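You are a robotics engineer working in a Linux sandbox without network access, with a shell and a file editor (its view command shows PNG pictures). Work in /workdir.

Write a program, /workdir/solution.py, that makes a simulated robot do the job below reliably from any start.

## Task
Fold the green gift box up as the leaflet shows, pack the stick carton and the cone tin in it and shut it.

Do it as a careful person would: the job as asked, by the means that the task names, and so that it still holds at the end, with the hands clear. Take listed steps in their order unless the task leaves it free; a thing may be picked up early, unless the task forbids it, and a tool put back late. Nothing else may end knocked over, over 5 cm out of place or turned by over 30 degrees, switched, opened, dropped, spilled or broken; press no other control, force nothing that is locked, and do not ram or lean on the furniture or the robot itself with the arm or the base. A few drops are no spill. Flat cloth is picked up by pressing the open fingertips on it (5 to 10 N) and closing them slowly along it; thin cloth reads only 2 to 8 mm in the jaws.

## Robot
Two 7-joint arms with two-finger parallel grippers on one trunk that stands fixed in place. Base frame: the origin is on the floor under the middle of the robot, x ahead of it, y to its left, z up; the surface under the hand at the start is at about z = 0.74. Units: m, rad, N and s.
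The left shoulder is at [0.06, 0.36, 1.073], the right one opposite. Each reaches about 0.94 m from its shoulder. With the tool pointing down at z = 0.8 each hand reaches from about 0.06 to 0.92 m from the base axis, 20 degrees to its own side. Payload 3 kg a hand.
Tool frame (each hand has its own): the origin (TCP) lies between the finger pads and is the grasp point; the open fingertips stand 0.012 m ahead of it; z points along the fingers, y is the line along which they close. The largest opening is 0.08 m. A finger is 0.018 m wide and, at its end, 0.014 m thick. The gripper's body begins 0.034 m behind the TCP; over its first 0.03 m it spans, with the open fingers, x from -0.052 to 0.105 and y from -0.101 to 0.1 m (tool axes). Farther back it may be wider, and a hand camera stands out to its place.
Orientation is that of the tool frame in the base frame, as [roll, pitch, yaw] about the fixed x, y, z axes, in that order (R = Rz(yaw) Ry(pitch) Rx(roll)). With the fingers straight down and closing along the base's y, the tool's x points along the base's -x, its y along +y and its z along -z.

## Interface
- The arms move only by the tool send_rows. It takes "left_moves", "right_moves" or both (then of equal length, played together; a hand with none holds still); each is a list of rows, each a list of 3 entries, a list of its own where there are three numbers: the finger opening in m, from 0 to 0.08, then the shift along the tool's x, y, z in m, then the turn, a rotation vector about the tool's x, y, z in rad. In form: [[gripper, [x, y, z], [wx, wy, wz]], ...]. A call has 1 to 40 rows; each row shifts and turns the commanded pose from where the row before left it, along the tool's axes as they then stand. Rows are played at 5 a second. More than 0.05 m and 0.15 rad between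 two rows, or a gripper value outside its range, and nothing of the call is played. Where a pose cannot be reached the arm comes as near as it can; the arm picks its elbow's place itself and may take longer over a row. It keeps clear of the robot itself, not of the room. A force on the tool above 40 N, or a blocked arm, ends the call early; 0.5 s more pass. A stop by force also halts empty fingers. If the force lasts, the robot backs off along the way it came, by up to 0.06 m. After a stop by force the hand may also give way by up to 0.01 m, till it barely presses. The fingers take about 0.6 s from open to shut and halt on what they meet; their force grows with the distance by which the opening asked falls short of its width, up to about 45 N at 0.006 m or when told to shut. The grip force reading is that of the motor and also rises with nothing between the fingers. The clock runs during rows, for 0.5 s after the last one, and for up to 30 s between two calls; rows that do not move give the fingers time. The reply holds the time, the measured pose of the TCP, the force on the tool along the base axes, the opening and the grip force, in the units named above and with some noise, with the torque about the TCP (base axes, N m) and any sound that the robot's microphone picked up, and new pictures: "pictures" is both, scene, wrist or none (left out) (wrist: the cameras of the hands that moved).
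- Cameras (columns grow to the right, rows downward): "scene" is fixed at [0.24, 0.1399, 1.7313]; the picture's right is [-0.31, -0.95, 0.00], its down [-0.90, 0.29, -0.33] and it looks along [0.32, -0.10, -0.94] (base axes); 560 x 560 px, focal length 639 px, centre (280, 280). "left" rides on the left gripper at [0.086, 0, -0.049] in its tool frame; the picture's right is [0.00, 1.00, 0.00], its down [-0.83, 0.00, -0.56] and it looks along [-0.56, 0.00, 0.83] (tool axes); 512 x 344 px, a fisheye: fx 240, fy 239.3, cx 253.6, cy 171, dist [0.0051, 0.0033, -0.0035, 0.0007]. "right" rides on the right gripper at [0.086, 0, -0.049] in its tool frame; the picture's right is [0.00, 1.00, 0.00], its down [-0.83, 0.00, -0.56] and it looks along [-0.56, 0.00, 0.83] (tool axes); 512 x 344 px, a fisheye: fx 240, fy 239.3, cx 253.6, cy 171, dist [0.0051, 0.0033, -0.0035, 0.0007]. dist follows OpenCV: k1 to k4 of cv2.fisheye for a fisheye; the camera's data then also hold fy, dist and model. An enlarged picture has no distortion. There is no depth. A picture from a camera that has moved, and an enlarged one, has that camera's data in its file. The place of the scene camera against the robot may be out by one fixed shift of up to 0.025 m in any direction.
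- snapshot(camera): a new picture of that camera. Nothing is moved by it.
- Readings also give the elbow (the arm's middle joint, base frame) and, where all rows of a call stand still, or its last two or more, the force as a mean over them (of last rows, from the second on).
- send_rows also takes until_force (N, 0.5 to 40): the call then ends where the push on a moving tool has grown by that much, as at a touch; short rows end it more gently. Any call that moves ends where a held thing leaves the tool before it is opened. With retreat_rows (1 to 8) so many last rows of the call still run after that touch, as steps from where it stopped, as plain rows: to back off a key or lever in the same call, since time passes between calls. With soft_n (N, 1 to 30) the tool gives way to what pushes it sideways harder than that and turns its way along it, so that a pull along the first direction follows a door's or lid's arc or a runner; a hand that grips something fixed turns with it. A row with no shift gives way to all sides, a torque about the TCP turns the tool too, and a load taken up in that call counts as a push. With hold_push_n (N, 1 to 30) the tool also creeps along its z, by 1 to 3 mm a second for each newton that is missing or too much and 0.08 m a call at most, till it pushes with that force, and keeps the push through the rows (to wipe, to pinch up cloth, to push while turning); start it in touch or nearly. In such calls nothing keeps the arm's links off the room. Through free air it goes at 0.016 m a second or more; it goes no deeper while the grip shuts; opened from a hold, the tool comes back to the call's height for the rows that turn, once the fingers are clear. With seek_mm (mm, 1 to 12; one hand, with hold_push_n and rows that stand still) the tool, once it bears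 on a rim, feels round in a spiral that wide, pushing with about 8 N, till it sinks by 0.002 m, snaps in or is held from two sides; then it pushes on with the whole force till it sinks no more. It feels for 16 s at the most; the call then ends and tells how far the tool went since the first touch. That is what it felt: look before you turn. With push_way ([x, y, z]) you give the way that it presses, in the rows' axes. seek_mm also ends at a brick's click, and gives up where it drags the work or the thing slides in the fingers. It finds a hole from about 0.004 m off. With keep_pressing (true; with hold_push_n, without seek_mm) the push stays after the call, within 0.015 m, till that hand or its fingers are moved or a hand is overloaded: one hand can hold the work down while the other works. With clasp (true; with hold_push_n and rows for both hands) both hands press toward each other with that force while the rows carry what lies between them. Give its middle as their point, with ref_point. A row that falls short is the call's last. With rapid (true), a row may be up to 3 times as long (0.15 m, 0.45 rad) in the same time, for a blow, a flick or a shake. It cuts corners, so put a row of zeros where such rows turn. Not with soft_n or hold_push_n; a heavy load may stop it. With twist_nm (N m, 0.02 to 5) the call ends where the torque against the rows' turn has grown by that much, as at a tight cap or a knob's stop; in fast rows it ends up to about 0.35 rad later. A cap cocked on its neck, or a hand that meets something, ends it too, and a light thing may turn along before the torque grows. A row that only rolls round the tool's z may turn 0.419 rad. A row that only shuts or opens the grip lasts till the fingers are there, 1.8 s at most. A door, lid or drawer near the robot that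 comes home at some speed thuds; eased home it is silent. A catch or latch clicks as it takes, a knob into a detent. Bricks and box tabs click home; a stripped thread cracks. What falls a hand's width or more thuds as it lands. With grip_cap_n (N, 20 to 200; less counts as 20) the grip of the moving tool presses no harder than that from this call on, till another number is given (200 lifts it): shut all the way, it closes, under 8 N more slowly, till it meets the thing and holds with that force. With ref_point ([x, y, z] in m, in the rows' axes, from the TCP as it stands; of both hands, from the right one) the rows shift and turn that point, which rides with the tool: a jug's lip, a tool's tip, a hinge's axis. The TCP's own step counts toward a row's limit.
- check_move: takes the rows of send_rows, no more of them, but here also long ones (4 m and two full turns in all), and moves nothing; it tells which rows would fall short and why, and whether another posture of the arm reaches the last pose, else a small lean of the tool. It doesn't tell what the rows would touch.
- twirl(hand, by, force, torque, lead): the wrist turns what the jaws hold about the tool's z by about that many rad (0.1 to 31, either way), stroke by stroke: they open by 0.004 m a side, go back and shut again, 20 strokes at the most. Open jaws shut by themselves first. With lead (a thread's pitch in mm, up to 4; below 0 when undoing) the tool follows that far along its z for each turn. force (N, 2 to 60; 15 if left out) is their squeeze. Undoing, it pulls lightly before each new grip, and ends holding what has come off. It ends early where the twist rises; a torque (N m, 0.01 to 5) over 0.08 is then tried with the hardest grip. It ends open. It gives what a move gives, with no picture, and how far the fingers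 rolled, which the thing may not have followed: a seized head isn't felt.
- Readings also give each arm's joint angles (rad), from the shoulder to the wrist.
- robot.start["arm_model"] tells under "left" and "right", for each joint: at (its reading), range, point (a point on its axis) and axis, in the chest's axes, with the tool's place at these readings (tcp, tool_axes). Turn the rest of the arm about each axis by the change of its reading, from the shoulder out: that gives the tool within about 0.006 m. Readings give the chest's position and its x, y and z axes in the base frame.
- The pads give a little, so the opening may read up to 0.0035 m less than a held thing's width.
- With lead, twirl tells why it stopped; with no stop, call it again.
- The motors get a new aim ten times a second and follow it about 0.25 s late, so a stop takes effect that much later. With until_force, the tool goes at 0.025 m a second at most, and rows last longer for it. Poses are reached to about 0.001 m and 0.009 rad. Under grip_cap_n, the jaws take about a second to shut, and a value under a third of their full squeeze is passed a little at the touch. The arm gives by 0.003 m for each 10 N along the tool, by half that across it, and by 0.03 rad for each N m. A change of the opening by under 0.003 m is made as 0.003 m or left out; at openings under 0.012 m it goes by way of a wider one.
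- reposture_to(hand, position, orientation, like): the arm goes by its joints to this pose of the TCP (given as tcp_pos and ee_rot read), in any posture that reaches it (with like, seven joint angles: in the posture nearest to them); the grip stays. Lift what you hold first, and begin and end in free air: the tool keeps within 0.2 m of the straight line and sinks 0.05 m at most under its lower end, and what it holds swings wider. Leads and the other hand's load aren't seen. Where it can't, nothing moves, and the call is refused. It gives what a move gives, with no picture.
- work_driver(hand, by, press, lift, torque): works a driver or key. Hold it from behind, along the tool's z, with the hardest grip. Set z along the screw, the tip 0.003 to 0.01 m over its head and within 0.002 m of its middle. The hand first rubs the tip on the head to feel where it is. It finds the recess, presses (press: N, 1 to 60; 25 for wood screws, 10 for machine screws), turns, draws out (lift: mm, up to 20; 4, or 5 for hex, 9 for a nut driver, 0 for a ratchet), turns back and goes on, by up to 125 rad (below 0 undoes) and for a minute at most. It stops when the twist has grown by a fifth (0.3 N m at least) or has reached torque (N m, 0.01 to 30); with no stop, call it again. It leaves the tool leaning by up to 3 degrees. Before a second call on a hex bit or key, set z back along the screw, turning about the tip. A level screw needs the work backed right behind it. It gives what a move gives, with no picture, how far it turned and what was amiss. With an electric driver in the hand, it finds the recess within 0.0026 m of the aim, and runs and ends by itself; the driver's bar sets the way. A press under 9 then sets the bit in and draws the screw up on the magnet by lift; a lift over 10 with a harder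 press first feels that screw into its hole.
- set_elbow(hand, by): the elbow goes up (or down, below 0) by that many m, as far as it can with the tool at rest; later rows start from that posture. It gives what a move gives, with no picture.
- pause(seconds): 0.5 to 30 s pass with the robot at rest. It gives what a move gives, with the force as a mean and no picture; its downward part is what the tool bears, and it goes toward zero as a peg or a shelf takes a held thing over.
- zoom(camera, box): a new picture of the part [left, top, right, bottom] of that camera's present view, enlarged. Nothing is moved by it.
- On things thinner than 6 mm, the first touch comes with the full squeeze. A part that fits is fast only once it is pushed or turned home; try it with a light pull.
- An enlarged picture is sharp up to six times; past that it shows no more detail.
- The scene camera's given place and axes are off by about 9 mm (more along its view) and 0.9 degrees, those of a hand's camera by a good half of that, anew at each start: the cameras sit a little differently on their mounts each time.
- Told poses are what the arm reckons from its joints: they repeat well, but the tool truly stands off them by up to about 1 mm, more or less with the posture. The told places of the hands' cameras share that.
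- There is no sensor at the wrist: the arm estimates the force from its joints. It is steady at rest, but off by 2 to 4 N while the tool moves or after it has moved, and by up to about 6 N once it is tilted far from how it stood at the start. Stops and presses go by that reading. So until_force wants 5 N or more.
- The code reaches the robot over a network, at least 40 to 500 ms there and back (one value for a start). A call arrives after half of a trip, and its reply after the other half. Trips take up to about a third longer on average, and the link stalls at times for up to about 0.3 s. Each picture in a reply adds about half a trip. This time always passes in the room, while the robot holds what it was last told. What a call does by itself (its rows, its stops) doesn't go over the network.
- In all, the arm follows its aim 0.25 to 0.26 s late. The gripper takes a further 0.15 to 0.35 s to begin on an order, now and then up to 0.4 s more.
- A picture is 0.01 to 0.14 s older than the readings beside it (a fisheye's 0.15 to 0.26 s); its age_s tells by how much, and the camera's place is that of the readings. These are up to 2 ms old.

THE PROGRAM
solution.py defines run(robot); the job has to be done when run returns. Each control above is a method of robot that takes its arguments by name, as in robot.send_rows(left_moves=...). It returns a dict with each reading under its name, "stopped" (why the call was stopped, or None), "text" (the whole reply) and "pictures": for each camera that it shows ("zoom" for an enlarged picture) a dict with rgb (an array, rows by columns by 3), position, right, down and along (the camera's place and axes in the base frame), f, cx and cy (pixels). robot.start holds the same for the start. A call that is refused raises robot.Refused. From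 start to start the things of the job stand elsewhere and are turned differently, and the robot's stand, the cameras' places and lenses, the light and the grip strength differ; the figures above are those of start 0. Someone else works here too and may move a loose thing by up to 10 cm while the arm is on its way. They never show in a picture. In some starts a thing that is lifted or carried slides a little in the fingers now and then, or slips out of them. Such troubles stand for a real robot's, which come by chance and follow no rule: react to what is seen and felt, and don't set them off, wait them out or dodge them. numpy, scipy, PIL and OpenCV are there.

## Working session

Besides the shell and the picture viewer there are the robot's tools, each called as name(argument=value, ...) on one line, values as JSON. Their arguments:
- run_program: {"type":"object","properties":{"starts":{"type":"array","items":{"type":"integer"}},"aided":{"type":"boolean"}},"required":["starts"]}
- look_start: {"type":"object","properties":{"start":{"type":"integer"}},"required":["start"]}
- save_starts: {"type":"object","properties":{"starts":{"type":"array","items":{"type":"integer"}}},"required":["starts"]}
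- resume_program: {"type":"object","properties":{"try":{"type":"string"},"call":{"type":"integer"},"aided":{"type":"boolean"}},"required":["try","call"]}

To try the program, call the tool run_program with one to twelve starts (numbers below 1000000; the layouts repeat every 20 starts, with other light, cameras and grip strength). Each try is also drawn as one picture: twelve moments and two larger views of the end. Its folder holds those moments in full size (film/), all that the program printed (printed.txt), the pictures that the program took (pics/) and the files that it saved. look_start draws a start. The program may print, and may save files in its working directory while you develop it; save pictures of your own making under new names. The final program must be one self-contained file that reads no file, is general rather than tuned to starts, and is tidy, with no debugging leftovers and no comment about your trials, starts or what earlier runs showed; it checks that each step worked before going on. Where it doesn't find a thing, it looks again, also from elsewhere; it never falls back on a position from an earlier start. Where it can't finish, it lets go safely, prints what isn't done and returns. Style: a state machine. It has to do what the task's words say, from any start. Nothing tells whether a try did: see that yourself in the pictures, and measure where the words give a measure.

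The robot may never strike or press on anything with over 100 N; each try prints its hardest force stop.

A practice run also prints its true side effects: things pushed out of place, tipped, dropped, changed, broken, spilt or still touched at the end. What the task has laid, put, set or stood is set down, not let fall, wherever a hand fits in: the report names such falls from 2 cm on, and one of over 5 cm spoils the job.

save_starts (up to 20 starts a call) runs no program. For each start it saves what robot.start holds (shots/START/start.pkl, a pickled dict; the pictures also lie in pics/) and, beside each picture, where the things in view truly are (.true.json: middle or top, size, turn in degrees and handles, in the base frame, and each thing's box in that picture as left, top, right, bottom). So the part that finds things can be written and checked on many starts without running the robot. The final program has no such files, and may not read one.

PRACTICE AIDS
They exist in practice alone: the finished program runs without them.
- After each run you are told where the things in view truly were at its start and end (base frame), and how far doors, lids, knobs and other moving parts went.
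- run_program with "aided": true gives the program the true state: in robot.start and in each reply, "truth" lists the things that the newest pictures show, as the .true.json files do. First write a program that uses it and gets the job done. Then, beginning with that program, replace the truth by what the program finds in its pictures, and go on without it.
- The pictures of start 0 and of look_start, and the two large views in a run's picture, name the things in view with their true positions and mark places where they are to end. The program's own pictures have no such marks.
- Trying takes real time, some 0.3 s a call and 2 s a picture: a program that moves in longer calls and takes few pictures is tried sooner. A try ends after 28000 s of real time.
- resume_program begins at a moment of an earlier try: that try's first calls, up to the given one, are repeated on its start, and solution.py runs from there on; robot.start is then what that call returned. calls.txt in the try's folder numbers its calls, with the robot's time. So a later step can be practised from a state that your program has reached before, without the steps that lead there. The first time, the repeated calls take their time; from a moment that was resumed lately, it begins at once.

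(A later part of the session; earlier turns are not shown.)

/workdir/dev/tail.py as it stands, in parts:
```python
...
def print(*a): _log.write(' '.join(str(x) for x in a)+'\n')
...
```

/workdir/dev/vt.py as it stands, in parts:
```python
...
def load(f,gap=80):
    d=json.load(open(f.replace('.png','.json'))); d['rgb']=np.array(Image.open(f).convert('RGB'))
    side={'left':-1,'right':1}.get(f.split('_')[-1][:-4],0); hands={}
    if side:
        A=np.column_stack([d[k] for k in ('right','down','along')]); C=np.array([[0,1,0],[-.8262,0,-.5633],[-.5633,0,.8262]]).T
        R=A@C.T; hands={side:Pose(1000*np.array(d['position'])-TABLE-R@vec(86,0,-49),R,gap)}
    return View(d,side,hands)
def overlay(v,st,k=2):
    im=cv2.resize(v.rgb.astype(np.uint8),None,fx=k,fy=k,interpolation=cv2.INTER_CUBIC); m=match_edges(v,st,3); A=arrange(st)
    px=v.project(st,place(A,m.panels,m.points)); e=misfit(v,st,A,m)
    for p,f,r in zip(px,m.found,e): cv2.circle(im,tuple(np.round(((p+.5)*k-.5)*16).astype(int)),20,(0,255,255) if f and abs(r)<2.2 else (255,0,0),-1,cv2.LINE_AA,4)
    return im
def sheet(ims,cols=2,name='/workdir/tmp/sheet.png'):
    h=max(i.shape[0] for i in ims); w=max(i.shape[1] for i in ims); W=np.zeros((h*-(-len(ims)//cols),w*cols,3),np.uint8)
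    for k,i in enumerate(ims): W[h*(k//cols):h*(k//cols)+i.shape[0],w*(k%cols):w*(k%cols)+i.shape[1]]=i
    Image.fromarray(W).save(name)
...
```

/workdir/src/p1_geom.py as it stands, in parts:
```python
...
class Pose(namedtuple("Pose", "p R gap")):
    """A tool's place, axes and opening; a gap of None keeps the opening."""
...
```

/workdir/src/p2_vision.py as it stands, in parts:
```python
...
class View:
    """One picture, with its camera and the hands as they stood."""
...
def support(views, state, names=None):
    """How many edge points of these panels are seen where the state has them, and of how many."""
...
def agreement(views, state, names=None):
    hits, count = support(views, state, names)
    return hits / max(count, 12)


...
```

```bash
cd /workdir; cat src/p2_vision.py; cat dev/vt.py
```

```text
# ---------------------------------------------------------------- seeing

def hand_blocks(gap):
    """Blocks that cover a hand, as low and high corners in its tool axes."""
    h = gap / 2
    blocks = [((-23, -104, -160), (23, 104, -31)), ((-55, -55, -290), (55, 55, -43))]
    for y0, y1, z0, z1 in ((h - 2, h + 17, -10, 14), (h, h + 28, -34, -6)):
        blocks += [((-13, y0, z0), (13, y1, z1)), ((-13, -y1, z0), (13, -y0, z1))]
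    return np.array(blocks, float)


class View:
    """One picture, with its camera and the hands as they stood."""

    def __init__(self, picture, side, hands):
        self.side, self.hands = side, hands
        self.rgb = picture["rgb"].astype(np.float32)
        self.origin = 1000 * np.asarray(picture["position"], float) - TABLE
        axes = np.column_stack([picture[k] for k in ("right", "down", "along")])
        self.axes = Rotation.from_matrix(axes).as_matrix()
        self.focal = vec(picture["f"], picture.get("fy", picture["f"]))
        self.centre = vec(picture["cx"], picture["cy"])
        self.dist = picture["dist"] if picture.get("model") == "fisheye" else None
        r, g, b = cv2.split(cv2.GaussianBlur(self.rgb, (0, 0), 0.7))
        self.lit = np.maximum(np.maximum(r, g), b) > 14
        self.greenness = (g - np.maximum(r, b)) / (g + 12)
        self.green = g - 0.75 * r - 0.25 * b

    def camera(self, state):
        """The camera's place and axes, with the error of its mount taken out."""
        error = vec(*(state.get((self.side, i), 0.0) for i in range(6)))
        return self.origin + self.axes @ error[:3], self.axes @ turn(*error[3:])

    def _bend(self, theta):
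        if self.dist is None:
            return np.tan(np.minimum(theta, 1.5))
        return theta * (1 + sum(k * theta ** (2 * i + 2) for i, k in enumerate(self.dist)))

    def project(self, state, points):
        origin, axes = self.camera(state)
        q = (points - origin) @ axes
        off_axis = np.hypot(q[..., 0], q[..., 1]) + 1e-9
        scale = self._bend(np.arctan2(off_axis, q[..., 2])) / off_axis
        return self.centre + self.focal * q[..., :2] * scale[..., None]

    def rays(self, state, pixels):
        m = (pixels - self.centre) / self.focal
        radius = np.hypot(m[:, 0], m[:, 1]) + 1e-9
        table = np.linspace(0, 1.5, 600)
        theta = ramp(radius, self._bend(table), table)
        return np.c_[m * (np.sin(theta) / radius)[:, None], np.cos(theta)] @ self.camera(state)[1].T

    def inside(self, pixels, margin=3):
        ok = ((pixels >= margin) & (pixels <= vec(*self.rgb.shape[1::-1]) - 1 - margin)).all(axis=-1)
        if self.dist is not None:
            ok &= np.linalg.norm((pixels - self.centre) / self.focal, axis=-1) < 1.04
        return ok

    def hidden(self, state, points):
        """Which points lie behind a hand."""
        origin, hidden = self.camera(state)[0], np.zeros(len(points), bool)
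        for hand in self.hands.values():
            start, way = (origin - hand.p) @ hand.R, (points - origin) @ hand.R + 1e-9
            for block in hand_blocks(hand.gap):
                t = (block[:, None, :] - start) / way
                enter, leave = t.min(axis=0).max(axis=1), t.max(axis=0).min(axis=1)
                hidden |= (enter < leave) & (enter < 1) & (leave > 0)
        return hidden

    def sample(self, image, pixels):
        flat = pixels.reshape(-1, pixels.shape[-2], 2).astype(np.float32)
        return cv2.remap(image, flat, None, cv2.INTER_LINEAR).reshape(pixels.shape[:-1])

    def evidence(self, state):
        """An image with +1 for green card, -1 for anything else and 0 where nothing is known."""
        h, w = self.lit.shape
        pixels = np.mgrid[0:w:4, 0:h:4].T.reshape(-1, 2) + 1.5
        far = self.camera(state)[0] + 900 * self.rays(state, pixels)
        known = (self.inside(pixels, 0) & ~self.hidden(state, far)).reshape(-(-h // 4), -1)
        known = cv2.resize(known.astype(np.float32), (w, h), interpolation=cv2.INTER_NEAREST)
        return np.where(self.greenness > GREEN, 1, -1).astype(np.float32) * known * self.lit


GREEN = 0.10


def card_distance(arranged, origin, rays):
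    """How far each ray runs before it meets a face of the card."""
    nearest = np.full(len(rays), np.inf)
    for i, (R, t) in enumerate(zip(*arranged)):
        start, way = (origin - t) @ R, rays @ R
        reach = ((CARD if start[2] > CARD / 2 else 0) - start[2]) / (way[:, 2] + 1e-12)
        hit = (reach > 0) & (panel_at(start[:2] + reach[:, None] * way[:, :2]) == i)
        nearest = np.where(hit, np.minimum(nearest, reach), nearest)
    return nearest


Matches = namedtuple("Matches", "panels points pixels normals weights found")


def match_edges(view, state, reach):
    """Pairs the card's edges that should show in a view with the nearest end of the green."""
    arranged, origin = arrange(state), view.camera(state)[0]
    upper = np.einsum("ni,ni->n", origin - arranged[1], arranged[0][:, :, 2]) > CARD / 2
    height = np.where(upper[EDGE_PANEL], CARD, 0.0)
    points, outward = np.c_[EDGE_XY, height], np.c_[EDGE_OUT, 0 * height]

    def pixels_of(shift):
        return view.project(state, place(arranged, EDGE_PANEL, points + shift))

    world, pixels = place(arranged, EDGE_PANEL, points), pixels_of(0)
    way = pixels_of(np.cross(outward, (0, 0, 1))) - pixels
    normals = unit(np.c_[way[:, 1], -way[:, 0]] + 1e-9)
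    spread = np.sum((pixels - pixels_of(-10 * outward)) * normals, axis=1)
    normals *= np.sign(spread)[:, None]
    cut_face = np.sum((pixels_of(np.outer(CARD - 2 * height, (0, 0, 1))) - pixels) * normals, axis=1)
    distance = np.linalg.norm(world - origin, axis=1)
    usable = view.inside(pixels) & (abs(spread) > 2.0) & ~view.hidden(state, world)
    usable &= card_distance(arranged, origin, unit(world - origin)) > distance - 5
    free = np.ones(len(pixels), bool)
    for offset in (1.5, 4.0):
        free &= np.isinf(card_distance(arranged, origin, view.rays(state, pixels + offset * normals)))
    usable &= free | (EDGE_CUT & (cut_face > 1.8))
    pixels, normals = pixels[usable], normals[usable]
    if not len(pixels):
        return Matches(EDGE_PANEL[usable], points[usable], pixels, normals, np.zeros(0), np.zeros(0, bool))

    offsets = np.arange(-reach - 2, reach + 2.1, 0.5)
    line = pixels[:, None, :] + offsets[None, :, None] * normals[:, None, :]
    green, greenness = view.sample(view.green, line), view.sample(view.greenness, line)
    drop = green[:, 2:-6] - green[:, 6:-2]
    ends = (greenness[:, :-8] > GREEN) & (np.minimum(greenness[:, 6:-2], greenness[:, 8:]) < GREEN)
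    ends &= view.inside(line[:, 8:], 1) & (drop > 1.5)
    ends[:, 1:-1] &= (drop[:, 1:-1] >= drop[:, :-2]) & (drop[:, 1:-1] >= drop[:, 2:])
    ends[:, [0, -1]] = False
    best = np.argmax(ends * drop / (1 + (2 * offsets[4:-4] / reach) ** 2), axis=1).clip(1, drop.shape[1] - 2)
    before, peak, after = (drop[np.arange(len(best)), best + k] for k in (-1, 0, 1))
    offset = offsets[4:-4][best] + (0.25 * (before - after) / (before - 2 * peak + after - 1e-6)).clip(-0.5, 0.5)
    blur = np.where(EDGE_CUT, 0.4, 1.2)[usable] * view.focal[0] / distance[usable]
    return Matches(EDGE_PANEL[usable], points[usable], pixels + offset[:, None] * normals, normals,
                   1 / np.hypot(0.5, blur), ends.any(axis=1))


def misfit(view, state, arranged, matches):
    seen = view.project(state, place(arranged, matches.panels, matches.points))
    return np.sum((seen - matches.pixels) * matches.normals, axis=1) * matches.weights


def adjust(views, matches, state, prior, doubt, tolerance):
    """Moves the entries of the state named in `doubt` to suit the matched edges.

    `doubt` tells how far each may lie from the prior; misfits beyond the tolerance count little.
    """
    matches = [Matches(*(column[m.found] for column in m)) for m in matches]
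    spread = vec(*doubt.values())
    x, expected = (vec(*(source.get(k, 0.0) for k in doubt)) for source in (state, prior))

    def errors(values):
        trial = {**state, **dict(zip(doubt, values))}
        arranged = arrange(trial)
        return np.concatenate([misfit(v, trial, arranged, m) for v, m in zip(views, matches)])

    for _ in range(2):
        error = errors(x)
        slope = np.array([errors(x + step) - error for step in 0.01 * np.eye(len(x))]).T / 0.01
        weight = 0.15 / (1 + (error / tolerance) ** 2) ** 2
        normal = slope.T @ (weight[:, None] * slope) + np.diag(spread ** -2)
        x = x - np.linalg.solve(normal, slope.T @ (weight * error) + (x - expected) / spread ** 2)
    return {**state, **dict(zip(doubt, x))}


def fit_card(views, state, doubt, reaches=(12, 8, 5, 3, 3)):
    prior = state
    for reach in reaches:
        state = adjust(views, [match_edges(view, state, reach) for view in views], state, prior, doubt, 0.6 * reach)
    return state


def mount_doubt(sides, scale=1.0):
    return {(s, i): scale * (5.0 if i < 3 else 0.6) for s in sides for i in range(6)}


def calibrate(views, state):
    """Finds the flat card and the errors of the cameras' mounts from views taken all round it."""
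    matches = []
    for view in views:
        own = fit_card([view], state, mount_doubt([view.side], 3), (16, 12, 9, 6, 4, 3))
        matches.append(match_edges(view, own, 3))
    doubt, prior = {"x": 50, "y": 50, "yaw": 20, **mount_doubt(NAME)}, {k: state[k] for k in ("x", "y", "yaw")}
    for tolerance in (100, 10, 4):
        state = adjust(views, matches, state, prior, doubt, tolerance)
    return state


def support(views, state, names=None):
    """How many edge points of these panels are seen where the state has them, and of how many."""
    numbers = [i for i, name in enumerate(PANELS) if names is None or name in names]
    arranged, hits, count = arrange(state), 0, 0
    for view in views:
        matches = match_edges(view, state, 3)
        mine = np.isin(matches.panels, numbers)
        hits += np.sum(mine & matches.found & (abs(misfit(view, state, arranged, matches)) < 2.2))
        count += np.sum(mine)
    return hits, count


def agreement(views, state, names=None):
    hits, count = support(views, state, names)
    return hits / max(count, 12)


def search_card(views, state, span, yaw_span):
    """The place within reach of the state's at which the card covers the most green."""
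    shape = place(arrange({**state, "x": 0, "y": 0, "yaw": 0}), FACE_PANEL, np.c_[FACE_XY, 0 * FACE_PANEL + 1.5])
    evidence = [cv2.blur(view.evidence(state), (5, 5)) for view in views]
    step, yaw_step = span / 14, min(7.5, yaw_span / 3)
    for count, yaw_count in ((14, round(yaw_span / yaw_step)), (4, 3), (4, 3)):
        spots = step * np.mgrid[-count:count + 1, -count:count + 1, 0:1].reshape(3, -1).T
        spots += (state["x"], state["y"], 0)
        yaws = state["yaw"] + yaw_step * np.arange(-yaw_count, yaw_count + 1)
        scores = [sum(view.sample(image, view.project(state, spots[:, None] + shape @ turn(z=yaw).T)).sum(axis=1)
                      for view, image in zip(views, evidence)) for yaw in yaws]
        i, j = np.unravel_index(np.argmax(scores), np.shape(scores))
        state = {**state, "x": spots[j, 0], "y": spots[j, 1], "yaw": wrap(yaws[i])}
        step, yaw_step = step / 3, yaw_step / 2.5
    return state


def scan_fold(views, state, name, low, high):
    """The angle within a range at which a panel's edges are borne out best."""
    carried = [name]
    for other, panel in PANELS.items():
        if panel.parent in carried or name == "pitch":
            carried.append(other)

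    def score(angle):
        hits, count = support(views, {**state, name: angle}, carried)
        return hits - 0.4 * count

    return float(max(np.arange(low, high + 1, 3.0 if len(carried) == 1 else 2.0), key=score))


def follow_card(views, state, slack, scan):
    """The card's state in new views, also where the card has been pushed meanwhile."""
    for pushed in (False, True):
        trial = search_card(views, state, 140, 45) if pushed else state
        if scan:
            trial = fit_card(views, trial, {"x": 8, "y": 8, "yaw": 3, **slack}, (10, 6, 4))
            for name, (low, high) in scan.items():
                trial[name] = scan_fold(views, trial, name, low, high)
        trial = fit_card(views, trial, {"x": 8, "y": 8, "yaw": 3, **slack})
        if agreement(views, trial) > 0.6:
            return trial
    raise Trouble("the box was not seen clearly")


import json,glob,sys,os,time,builtins
from PIL import Image
for f in ('p1_geom.py','p2_vision.py','p2b_things.py'):
    if os.path.exists('/workdir/src/'+f): exec(open('/workdir/src/'+f).read())
np.set_printoptions(precision=2,suppress=True,linewidth=170)
def load(f,gap=80):
    d=json.load(open(f.replace('.png','.json'))); d['rgb']=np.array(Image.open(f).convert('RGB'))
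    side={'left':-1,'right':1}.get(f.split('_')[-1][:-4],0); hands={}
    if side:
        A=np.column_stack([d[k] for k in ('right','down','along')]); C=np.array([[0,1,0],[-.8262,0,-.5633],[-.5633,0,.8262]]).T
        R=A@C.T; hands={side:Pose(1000*np.array(d['position'])-TABLE-R@vec(86,0,-49),R,gap)}
    return View(d,side,hands)
def overlay(v,st,k=2):
    im=cv2.resize(v.rgb.astype(np.uint8),None,fx=k,fy=k,interpolation=cv2.INTER_CUBIC); m=match_edges(v,st,3); A=arrange(st)
    px=v.project(st,place(A,m.panels,m.points)); e=misfit(v,st,A,m)
    for p,f,r in zip(px,m.found,e): cv2.circle(im,tuple(np.round(((p+.5)*k-.5)*16).astype(int)),20,(0,255,255) if f and abs(r)<2.2 else (255,0,0),-1,cv2.LINE_AA,4)
    return im
def sheet(ims,cols=2,name='/workdir/tmp/sheet.png'):
    h=max(i.shape[0] for i in ims); w=max(i.shape[1] for i in ims); W=np.zeros((h*-(-len(ims)//cols),w*cols,3),np.uint8)
    for k,i in enumerate(ims): W[h*(k//cols):h*(k//cols)+i.shape[0],w*(k%cols):w*(k%cols)+i.shape[1]]=i
    Image.fromarray(W).save(name)
MOUNT={(s,i):(5. if i<3 else .6) for s in NAME for i in range(6)}
def cal(st): return ' '.join(str(vec(*(st.get((s,i),0) for i in range(6)))) for s in NAME)
```

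```bash
cd /workdir; cat src/p1_geom.py; cat src/p3_arms.py
```

```text
"""Folds the green gift box, packs the stick carton and the cone tin in it and shuts it.

Lengths are in mm and angles in degrees. World axes are the robot's, with z counted from
the table top. Box axes: the origin is under the middle of the base, X points to the box's
right, Y to the lid. Hands are named by their side s: -1 is the left one, +1 the right one.
"""
import re
from collections import namedtuple

import cv2
import numpy as np
from scipy.optimize import least_squares
from scipy.spatial.transform import Rotation

TABLE = np.array([0.0, 0.0, 740.0])
LEFT, RIGHT = -1, 1
NAME = {LEFT: "left", RIGHT: "right"}
ramp = np.interp


class Trouble(Exception):
    """A step did not go as it should."""


class Displaced(Trouble):
    """The box no longer stands where a step needs it."""


# ---------------------------------------------------------------- geometry

def vec(*values):
    return np.array(values, float)


def cs(angle):
    return np.array([np.cos(np.radians(angle)), np.sin(np.radians(angle))])


def wrap(angle, period=360.0):
    return (angle + period / 2) % period - period / 2


def turn(x=0.0, y=0.0, z=0.0):
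    """The rotation by a rotation vector."""
    return cv2.Rodrigues(np.radians(vec(x, y, z)))[0]


def unit(v):
    return v / np.linalg.norm(v, axis=-1, keepdims=True)


def along_outline(corners, step):
    """Evenly spaced points round a polygon, and the direction of the outline at each."""
    points, ways = [], []
    for a, b in zip(corners, np.roll(corners, -1, axis=0)):
        n = max(1, round(np.linalg.norm(b - a) / step))
        points += [a + (b - a) * (i + 0.5) / n for i in range(n)]
        ways += [unit(b - a)] * n
    return np.array(points), np.array(ways)


class Pose(namedtuple("Pose", "p R gap")):
    """A tool's place, axes and opening; a gap of None keeps the opening."""

    def moved(self, shift):
        return self._replace(p=self.p + shift)

    def raised(self, height):
        return self.moved(vec(0, 0, height))

    def drawn_back(self, length):
        return self.moved(-length * self.R[:, 2])

    def opened(self, gap):
        return self._replace(gap=gap)


def attitude(camera=-90.0, fwd=0.0, side=0.0):
    """Fingers down with the camera at an azimuth, then leaning towards -Y and towards +X."""
    return turn(x=fwd) @ turn(y=side) @ turn(z=camera) @ np.diag([1.0, -1.0, -1.0])


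class Frame:
    """Axes that lie on the table."""

    def __init__(self, x=0.0, y=0.0, yaw=0.0):
        self.o, self.yaw, self.R = vec(x, y, 0), yaw, turn(z=yaw)

    def world(self, *point):
        return self.o + self.R @ vec(*point)

    def local(self, point):
        return (point - self.o) @ self.R

    def tool(self, tips, axes, gap=None):
        """The pose that has the middle of the fingertips at a point."""
        return Pose(self.world(*(vec(*tips) - 12 * axes[:, 2])), self.R @ axes, gap)

    def hand(self, point, camera=-90.0, fwd=0.0, side=0.0, gap=None, touch=(0, 0)):
        """The same for the spot of the fingertips that lies `touch` off their middle."""
        tips = vec(*point) - turn(x=fwd) @ turn(y=side) @ vec(*touch, 0)
        return self.tool(tips, attitude(camera, fwd, side), gap)


WORLD = Frame()
FACING = Frame(yaw=-90)


# ---------------------------------------------------------------- the card

Panel = namedtuple("Panel", "parent hinge outward corners")
CARD = 3.0
SLOT = (-240, -120)


def _mirror(corners, sx, sy=1):
    return [(sx * x, sy * y) for x, y in corners]


def _symmetric(corners, sx, sy):
    return corners + _mirror(corners, sx, sy)[::-1]


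def _panels():
    ear = [(105, 59.5), (153.5, 59.5), (157, 63), (157, 99.5), (132, 113.3), (105, 115)]
    wing = [(97, 120), (110.8, 122.4), (123, 129.7), (133, 140), (141.3, 151.7), (149.8, 165.5),
            (149, 201.5), (97, 220)]
    tuck = [(92.4, 227.5), (92.4, 257.6), (90.6, 266.8), (85.4, 274.6), (77.6, 279.8), (68.4, 281.6)]
    front = [(105, -56.5), (105, -116.7), (10.5, -116.7), (7.4, -109.3), (2, -106.4)]
    panels = {
        "base": Panel(None, (0, 56.5), (0, -1), _symmetric([(108.2, -56.5), (108.2, 56.5)], -1, 1)),
        "front": Panel("base", (0, -56.5), (0, -1), _symmetric(front, -1, 1)),
        "back": Panel("base", (0, 56.5), (0, 1), _symmetric([(105, 56.5), (105, 117.7)], -1, 1)),
        "lid": Panel("back", (0, 117.7), (0, 1), _symmetric([(97, 117.7), (97, 227.5)], -1, 1)),
        "tuck": Panel("lid", (0, 227.5), (0, 1), _symmetric(tuck, -1, 1)),
    }
    for s, side in NAME.items():
        for name, parent, x, corners in (
                ("front ear", "front", 105, _mirror(ear, 1, -1)),
                ("back ear", "back", 105, ear),
                ("wing", "lid", 97, wing),
                ("outer", "base", 108.2, _symmetric([(108.2, 57.8), (169.4, 57.8)], 1, -1)),
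                ("top", f"{side} outer", 169.4, _symmetric([(169.4, 55), (176.1, 55)], 1, -1)),
                ("inner", f"{side} top", 176.1, _symmetric([(176.1, 53.8), (234.5, 50.7)], 1, -1))):
            panels[f"{side} {name}"] = Panel(parent, (s * x, 0), (s, 0), _mirror(corners, s))
    for name, panel in panels.items():
        corners = np.array(panel.corners, np.float32)
        if cv2.contourArea(corners, oriented=True) < 0:
            corners = corners[::-1]
        panels[name] = panel._replace(corners=corners.astype(float))
    return panels


PANELS = _panels()


def _panel_map():
    """Which panel lies at each square millimetre of the flat card."""
    image = np.full((410, 480), -1, np.int32)
    for i, panel in enumerate(PANELS.values()):
        cv2.fillPoly(image, [np.round(16 * (panel.corners - SLOT)).astype(np.int32)], i, shift=4)
    return image


PANEL_MAP = _panel_map()


def panel_at(xy):
    ij = np.round(np.nan_to_num(xy - SLOT, nan=-1)).clip(0, (479, 409)).astype(int)
    return PANEL_MAP[ij[:, 1], ij[:, 0]]


def _samples():
    """Points on the panels' outlines and on their faces, each with its panel's number."""
    edges = []
    for i, panel in enumerate(PANELS.values()):
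        xy, way = along_outline(panel.corners, 5.0)
        out = np.c_[way[:, 1], -way[:, 0]]
        neighbour = panel_at(xy + 1.5 * out)
        kin = [j for j, (name, other) in enumerate(PANELS.items())
               if name == panel.parent or other.parent == list(PANELS)[i]]
        edges.append(np.c_[np.full(len(xy), i), xy, out, ~np.isin(neighbour, kin)])
    edges = np.vstack(edges)
    grid = np.mgrid[-228:229:19, -108:280:19].reshape(2, -1).T.astype(float)
    grid = grid[panel_at(grid) >= 0]
    return edges[:, 0].astype(int), edges[:, 1:3], edges[:, 3:5], edges[:, 5] > 0, panel_at(grid), grid


EDGE_PANEL, EDGE_XY, EDGE_OUT, EDGE_CUT, FACE_PANEL, FACE_XY = _samples()


def frame_of(state):
    return Frame(state["x"], state["y"], state["yaw"])


def arrange(state):
    """Rotations and shifts that take each panel of the flat card to its place in the world.

    A state holds the box's x, y and yaw, the angle of each panel that is folded, and the
    pitch by which the base has tipped up about its back hinge.
    """
    placed = {None: (turn(z=state["yaw"]), vec(state["x"], state["y"], 0))}
    pitch = state.get("pitch", 0.0)
    angles = {**state, "base": pitch, "back": state.get("back", 0.0) + pitch}
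    for name, panel in PANELS.items():
        R, t = placed[panel.parent]
        angle, hinge = angles.get(name, 0.0), vec(*panel.hinge, CARD / 2)
        fold = turn(angle * panel.outward[1], -angle * panel.outward[0])
        placed[name] = R @ fold, R @ (hinge - fold @ hinge) + t
    return tuple(np.array([placed[name][i] for name in PANELS]) for i in (0, 1))


def place(arranged, panels, points):
    return np.einsum("nij,nj->ni", arranged[0][panels], points) + arranged[1][panels]


# ---------------------------------------------------------------- moving

def to(s, pose, rows=1, step=40.0):
    """A waypoint of one hand, reached in at least so many rows of at most this step."""
    return {s: pose, "rows": rows, "step": step}


def both(pose_of, rows=1, step=40.0):
    return {LEFT: pose_of(LEFT), RIGHT: pose_of(RIGHT), "rows": rows, "step": step}


def through(s, poses, step=40.0):
    return [to(s, pose, step=step) for pose in poses]


def grip(s, gap):
    return {s: Pose(None, None, gap)}


def rest(rows=1):
    return {"rows": rows}


def rotation_vector(a, b):
    return Rotation.from_matrix(a.T @ b).as_rotvec()


def outward_turn(s, pose):
    """How far a hand's camera is turned from the robot towards the hand's own side."""
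    return (s * np.degrees(np.arctan2(-pose.R[1, 0], -pose.R[0, 0])) + 110) % 360 - 110


def rows_between(start, ways):
    """The poses of both hands, row by row, along a list of waypoints."""
    path, now = [], start
    for way in ways:
        goal = {s: Pose(*(old if new is None else new for old, new in zip(now[s], way.get(s, now[s]))))
                for s in NAME}
        swings, turns, count = {}, {}, way.get("rows", 1)
        for s in NAME:
            swing = s * (outward_turn(s, goal[s]) - outward_turn(s, now[s]))
            swings[s] = swing if abs(swing) > 120 else 0.0
            turns[s] = rotation_vector(turn(z=swings[s]) @ now[s].R, goal[s].R)
            count = max(count, np.linalg.norm(goal[s].p - now[s].p) / way.get("step", 40.0),
                        (np.linalg.norm(turns[s]) + np.radians(abs(swings[s]))) / 0.13)
        count = int(np.ceil(count - 1e-6))
        path += [{s: Pose(now[s].p + t * (goal[s].p - now[s].p),
                          turn(z=t * swings[s]) @ now[s].R @ cv2.Rodrigues(t * turns[s])[0], goal[s].gap)
                  for s in NAME} for t in np.arange(1, count + 1) / count]
        now = goal
    return path


class Arms:
    """Both arms, with the poses that they were last told to take."""

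    def __init__(self, robot):
        self.robot, self.reply, self.heard = robot, robot.start, ""
        self.aim = {s: self.measured(s) for s in NAME}
        self.load = None

    def measured(self, s):
        axes = Rotation.from_euler("xyz", self.reply[f"{NAME[s]}_ee_rot"]).as_matrix()
        return Pose(1000 * vec(*self.reply[f"{NAME[s]}_tcp_pos"]) - TABLE, axes, self.width(s))

    def width(self, s):
        return float(np.clip(1000 * self.reply[f"{NAME[s]}_width"], 0, 80))

    def lag(self, s):
        """How far a hand is held off its aim."""
        return self.measured(s).p - self.aim[s].p

    def move(self, *ways, resumes=0, **options):
        """Follows waypoints. After a stop by force it takes up the way again, so many times."""
        hands = [s for s in NAME if any(s in way for way in ways)] or [LEFT]
        path, self.heard = rows_between(self.aim, ways), ""
        while path:
            batch = path[:40]
            self.reply = self.robot.send_rows(**{f"{NAME[s]}_moves": self._rows(s, batch) for s in hands}, **options)
            text = self.reply["text"]
            self.heard += " ".join(re.findall(r"heard:.*", text))
            stop = re.search(r"(?:stopped|ended) \D*(\d+).*", text)
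            if not stop and "out of reach" not in text:
                self.aim, path = batch[-1], path[40:]
                continue
            emptied = bool(stop) and "left the tool" in stop[0]
            for s in hands if emptied or not stop else NAME:
                self.aim[s] = self.measured(s).opened(batch[min(int(stop[1]), len(batch)) - 1 if stop else -1][s].gap)
            if not stop:
                raise Trouble("a pose was out of reach")
            if emptied and self.load:
                self.load = None
                raise Trouble("an item slipped from the fingers")
            if not emptied:
                if resumes == 0:
                    raise Trouble("a hand met something")
                resumes, hands = resumes - 1, list(NAME)
            path = path[min(int(stop[1]), len(batch)) - 1:]
            path = rows_between(self.aim, [{**path[0], "step": 2.0}]) + path[1:]

    def work(self, *ways, **options):
        """The same in touch with the card, where a brief jolt is no reason to give up."""
        self.move(*ways, resumes=2, **options)

    def _rows(self, s, path):
        poses = [self.aim[s]] + [row[s] for row in path]
        return [[b.gap / 1000, (a.R.T @ (b.p - a.p) / 1000).tolist(), rotation_vector(a.R, b.R).tolist()]
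                for a, b in zip(poses, poses[1:])]

    def reposture(self, s, pose):
        """Goes to a pose with the elbow up and the wrist well bent."""
        try:
            self.reply = self.robot.reposture_to(
                hand=NAME[s], position=((pose.p + TABLE) / 1000).tolist(),
                orientation=Rotation.from_matrix(pose.R).as_euler("xyz").tolist(),
                like=[0.1, 0.3, 0.0, 2.3, 0.0, 0.5, 0.1 - np.radians(outward_turn(s, pose))])
        except self.robot.Refused:
            self.move(to(s, pose))
            return
        if self.reply["stopped"]:
            self.aim = {h: self.measured(h).opened(self.aim[h].gap) for h in NAME}
            raise Trouble("a hand met something")
        self.aim = {**self.aim, s: pose.opened(self.aim[s].gap)}

    def wait(self, seconds):
        self.robot.pause(seconds=seconds)

    def views(self, *sides):
        """New pictures from the cameras of these hands."""
        hands = {s: self.measured(s) for s in NAME}
        return [View(self.robot.snapshot(camera=NAME[s])["pictures"][NAME[s]], s, hands) for s in sides]
```

```bash
cd /workdir; cat src/p4_poses.py; cat runs/081_start4/log.txt | cut -c1-220
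```

```text
# ---------------------------------------------------------------- where the hands go

UP = vec(0, 0, 1)
SHOULDER = {s: vec(60, -360 * s, 333) for s in NAME}
PIVOT = (0, 40, 0)


def from_shoulder(s, point):
    return np.linalg.norm((point - SHOULDER[s])[..., :2], axis=-1)


def blend(x, knots, table):
    """The row of a table that lies at x between its knots."""
    return [ramp(x, knots, column) for column in np.transpose(table)]


def survey_pose(s, x, y, z, outward=0.0, fwd=0.0, side=0.0):
    return FACING.hand((-y, x, z), -90 + s * outward, fwd, s * side, gap=80)


def overlook_pose(box, s):
    return box.hand((s * 250, -10, 210), -90 + s * 65, side=s * 12, gap=80)


def slide_path(start, goal, desk):
    """The places through which the flat card slides, keeping off the leaflet."""
    swing, a, b = wrap(goal.yaw - start.yaw), start.world(*PIVOT), goal.world(*PIVOT)
    count = int((np.linalg.norm(b - a) + 2.9 * abs(swing)) / 10) + 2
    path = [start]
    for t in np.arange(1, count + 1) / count:
        R, pivot = turn(z=start.yaw + t * swing), a + t * (b - a)
        pivot[0] = min(pivot[0], desk.foot - 30 - ((EDGE_XY - PIVOT[:2]) @ R[0, :2]).max())
        path.append(Frame(*(pivot - R @ PIVOT)[:2], start.yaw + t * swing))
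    return path


def next_slide(start, goal, desk):
    """The next stretch of the card's way; one that lies far turned round needs two."""
    turned = wrap(start.yaw - goal.yaw)
    if abs(turned) <= 100:
        return slide_path(start, goal, desk), 1
    yaw = goal.yaw + 80 * np.sign(turned)
    pivot = vec(min(desk.foot - 280, max(desk.edge + 175, 460)), -60 * np.sign(turned), 0)
    return slide_path(start, Frame(*(pivot - turn(z=yaw) @ PIVOT)[:2], yaw), desk), -1


def notch_pose(card, s, notch, camera, out, z):
    """Shut fingers in the notch between an ear and a wing, or so far outside it."""
    point = (notch * (127 + out), 123.5 + 0.25 * out, z)
    lean = ramp(from_shoulder(s, card.world(*point)), (735, 800), (0, 12))
    return card.hand(point, camera, side=-notch * lean, gap=0, touch=(-notch * 14, 0))


def front_pose(box, y, z, lean=0.0):
    """The left fingers at the front wall's edge, to both sides of its thumb cut."""
    return box.hand((0, y, z), -90, lean, gap=26, touch=(0, 9))


def rear_pose(box, y, z, lean=0.0):
    """The right fingers behind the lid or the back wall."""
    return box.hand((20, y, z), 90, -lean, gap=70, touch=(0, -9))


def pin_pose(box, y, lean=26):
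    """The right fingertips on the card's middle line."""
    return box.hand((0, y, 3 + 9 * cs(lean)[1]), 90, -lean, gap=70)


def front_grip_pose(box, s, z, gap=None):
    return box.hand((s * 60, -56.5 - 0.035 * z, z), -90 + s * 90, 2, s * 20, gap)


def tuck_grip_pose(box, s, angle, radius, gap=None, roll=0.0):
    """A hand on the upright tuck flap; `roll` tips the box up about its edge on that side."""
    y, z = (56.5, 1.5) + radius * cs(angle)
    pose = box.hand((s * 50, y, z), -90 + s * 90, angle - 90, s * 8, gap)
    tip, edge = box.R @ turn(y=s * roll) @ box.R.T, box.world(s * 108.2, 0, 0)
    return Pose(edge + tip @ (pose.p - edge) + UP * roll / 8.5, tip @ pose.R, gap)


def flap_pose(box, s, hinge, along, normal, posture, gap):
    """A fingertip on the outer face of a flap that swings about an upright hinge."""
    camera, fwd, side, z, radius = posture
    axes = attitude(-90 + s * (camera + 90), fwd, s * side)
    half = 9 * abs(normal @ axes[:, 0]) + (7 if gap else 14) * abs(normal @ axes[:, 1])
    tips = hinge + radius * along + (CARD / 2 + half) * normal
    tips[2] = z
    return box.tool(tips + s * (gap / 2 + 7 if gap else 0) * axes[:, 1], axes, gap)


EAR_POSTURES = {
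    "back": ((20, -14, 30, 32, 43), (5, -8, 30, 30, 40), (-35, -6, 38, 32, 38), (-45, -8, 43, 27, 35)),
    "front": ((-75, 14, 22, 31, 36), (-75, 14, 22, 31, 36), (-77, 7, 22, 29, 37), (-78, 2, 23, 29, 35))}
WING_POSTURES = ((-13, -26, 30, 130, 38), (-32, -17, 38, 127, 38), (-60, 9, 31, 126, 38), (-88, 35, 15, 125, 38))


def ear_pose(box, s, wall, wall_angle, angle):
    u, posture = (1 if wall == "back" else -1), blend(angle, (-28, 0, 65, 132), EAR_POSTURES[wall])
    (c, sn), (wall_c, wall_s) = cs(angle), cs(wall_angle)
    out, inward = vec(s, 0, 0), vec(0, -u * wall_s, wall_c)
    hinge = vec(s * 105, u * (56.5 + posture[3] * wall_c), 0)
    return flap_pose(box, s, hinge, c * out + sn * inward, sn * out - c * inward, posture, 80 if u > 0 else 0)


def wing_pose(box, s, angle):
    c, sn = cs(angle)
    posture = blend(angle, (-10, 50, 110, 165), WING_POSTURES)
    return flap_pose(box, s, vec(s * 97, 56.5, 0), vec(s * c, -sn, 0), vec(s * sn, c, 0), posture, 0)


def side_pose(box, s, x, z, lean, outward=90.0, normal=(1, 0), y=0.0):
    """Shut fingers that touch a side flap, whose outer face has this normal, at a point."""
    axes, normal = attitude(-90 + s * outward, side=s * lean), vec(s * normal[0], 0, normal[1])
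    tips = vec(s * x, y, z) + axes[:, :2] @ ((9, 14) * np.sign(np.round(normal @ axes[:, :2], 6)))
    tips[1] = y
    return box.tool(tips, axes, 0)


def raising_pose(box, s, angle, roll=0.0):
    """Shut fingers that lift a side flap to an angle, while the box is tipped by `roll`."""
    short, depth = ramp(angle, (0, 14), (0, 1.2)), ramp(angle, (0, 24, 45, 89), (36, 35, 32, 30))
    lean = ramp(angle, (0, 24, 40, 65, 89), (30, 35, 44, 38, 16))
    angle += roll
    c, sn = cs(angle)
    end = 216.4 * cs(roll) + (-108.2, 1.5) + (126.3 - short) * vec(c, sn) + 1.5 * vec(sn, -c)
    x, z = end - depth * cs(min(lean, 90 - angle))[::-1]
    outward, y = blend(angle, (56, 86), ((90, 0), (0, -8)))
    return side_pose(box, s, x, z, lean, outward, (sn, -c) if angle > 50 else (1, 0), y)


FOLD_OVER = ((109.7, 96, 15), (98, 95.5, 13), (88, 90, 10), (79.5, 81, 6), (73.5, 71, 2), (71, 64.5, 0),
             (70, 60, 0), (68, 55, 0), (62, 48, 0), (58, 40, 0), (58, 24, 0))


def folding_pose(box, s, x, z, lean, gap=64.0):
    """The back of the inner finger on a side flap."""
    return box.hand((s * x, -8, z), side=s * lean, gap=gap, touch=(-s * (gap / 2 + 14), 0))


def crease_pose(box, angle, gap=None, down=0.0):
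    """The right hand on the tuck flap, which is bent forward by an angle."""
    c, sn = cs(angle)
    return box.hand((66, 56.5 - 27 * sn, 172.5 + 27 * c - down), 180, angle, 55, gap)


def along_lid(angle):
    return vec(-cs(angle)[1], cs(angle)[0])


LID_HINGE = vec(56.5, 62.7)


def tucking_spot(lid, tuck, lean):
    """Where the front finger bears on the tuck flap, as Y and z."""
    flap = lid + tuck
    spot = LID_HINGE + 109.8 * along_lid(lid) + 33 * along_lid(flap) + 1.5 * cs(flap)
    return spot + (14 * (along_lid(flap) + cs(lean)) if flap < 90 + lean else 0)


def lid_pose(box, spot, lean, gap):
    """The right hand with the inner edge of its front fingertip at a spot."""
    return box.hand((0, *(spot + cs(lean) * gap / 2)), 0, lean, gap=gap)


def pressing_pose(box, lid, radius, lean, gap):
    """The same with its rear fingertip on the lid, so far from the hinge."""
    return lid_pose(box, LID_HINGE + radius * along_lid(lid) + 1.5 * cs(lid) - gap * cs(lean), lean, gap)


def carton_pose(box, s, gap):
    """The hand that holds the carton by one end, leaning in over the front wall."""
    return box.tool((s * 62, 3, 67), attitude(90 - s * 90, 38, -s * 24), gap)


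== survey #0 0s
== clear #12 19s
  desk [ 246. -687.  738.  -78.] card [448.  -44.2 -94.8] {'stick carton': (array([466., 300.]), -74), 'cone tin': (array([ 530., -414.]), 53)} [-1.9  0.9  2.5 -0.3 -0.1 -0.2] [-3.8 -0.4  0.6  0.3  0.   0.4]
== align #22 44s
  look #25 47s ag 0.73 at [449.8 -44.3 -94.9] cpu 0.2 err [0.1 1.4] -0.4 
  look #30 56s ag 0.85 at [393.  -24.8 -90.2] cpu 0.2 err [0.5 0.9] -0.2 
== crease #32 62s
  look #35 66s ag 0.72 at [392.  -26.2 -90.3] cpu 0.2 err [ 2.  -0.2] -0.3 
  look #39 71s ag 0.60 at [393.4 -21.7 -90. ] cpu 0.1 err [-2.5  1.6] -0.0 
  look #47 86s LOST pitch=18/0
== front #47 86s
  NOTE #48 94s send_rows left hand out of reach, approached as far as the arm can: row 14 (row 14: the arm would meet the other arm; short by 0.004 m and 0.0 rad)
Traceback (most recent call last):
  File "solution.py", line 1658, in run
    state=getattr(job,state.replace(' ','_'))()
  File "solution.py", line 1304, in front
    table = self.reach_front(14, 26)
  File "solution.py", line 1265, in reach_front
    arms.move({RIGHT: box.hand((110, y, 150), 10, gap=70), LEFT: front_pose(box, -140, 130)},
    ~~~~~~~~~^^^^^^^^^^^^^^^^^^^^^^^^^^^^^^^^^^^^^^^^^^^^^^^^^^^^^^^^^^^^^^^^^^^^^^^^^^^^^^^^
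  File "solution.py", line 1635, in _move
    try: _mv(self,*w,**k)
         ~~~^^^^^^^^^^^^^
  File "solution.py", line 694, in move
    raise Trouble("a pose was out of reach")
<run_path>.Trouble: a pose was out of reach

{'pitch': 17.7, 'x': np.float64(390.6), 'y': np.float64(-24.8), 'yaw': np.float64(-90.2)}
```

```bash
cd /workdir; cat > dev/lk.py <<'EOF'
exec(open('/workdir/dev/vt.py').read())
import pickle
def getlook(spec):
    run,n=spec.split('/'); f=glob.glob(f'/workdir/runs/{run}_*/look{int(n):03d}.pkl')[0]; d=pickle.load(open(f,'rb'))
    d['views']=[View(p,s,{k:Pose(*h) for k,h in hs.items()}) for p,s,hs in d['pics']]
    d['true']={**d['prior'],**d['truth']}
    return d
if __name__=='__main__':
    ims=[]
    for spec in sys.argv[1:]:
        d=getlook(spec); 
        for v in d['views']:
            ims.append(overlay(v,d['true'],2 if len(sys.argv)<4 else 1.5)); print(spec,v.side,'%.2f'%agreement([v],d['true']),support([v],d['true']))
    sheet(ims)
EOF
python3 dev/lk.py 081/39 081/47
```

```text
081/39 -1 0.39 (np.int64(79), np.int64(204))
081/39 1 0.14 (np.int64(5), np.int64(36))
081/47 -1 0.22 (np.int64(22), np.int64(100))
081/47 1 0.43 (np.int64(101), np.int64(233))
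```

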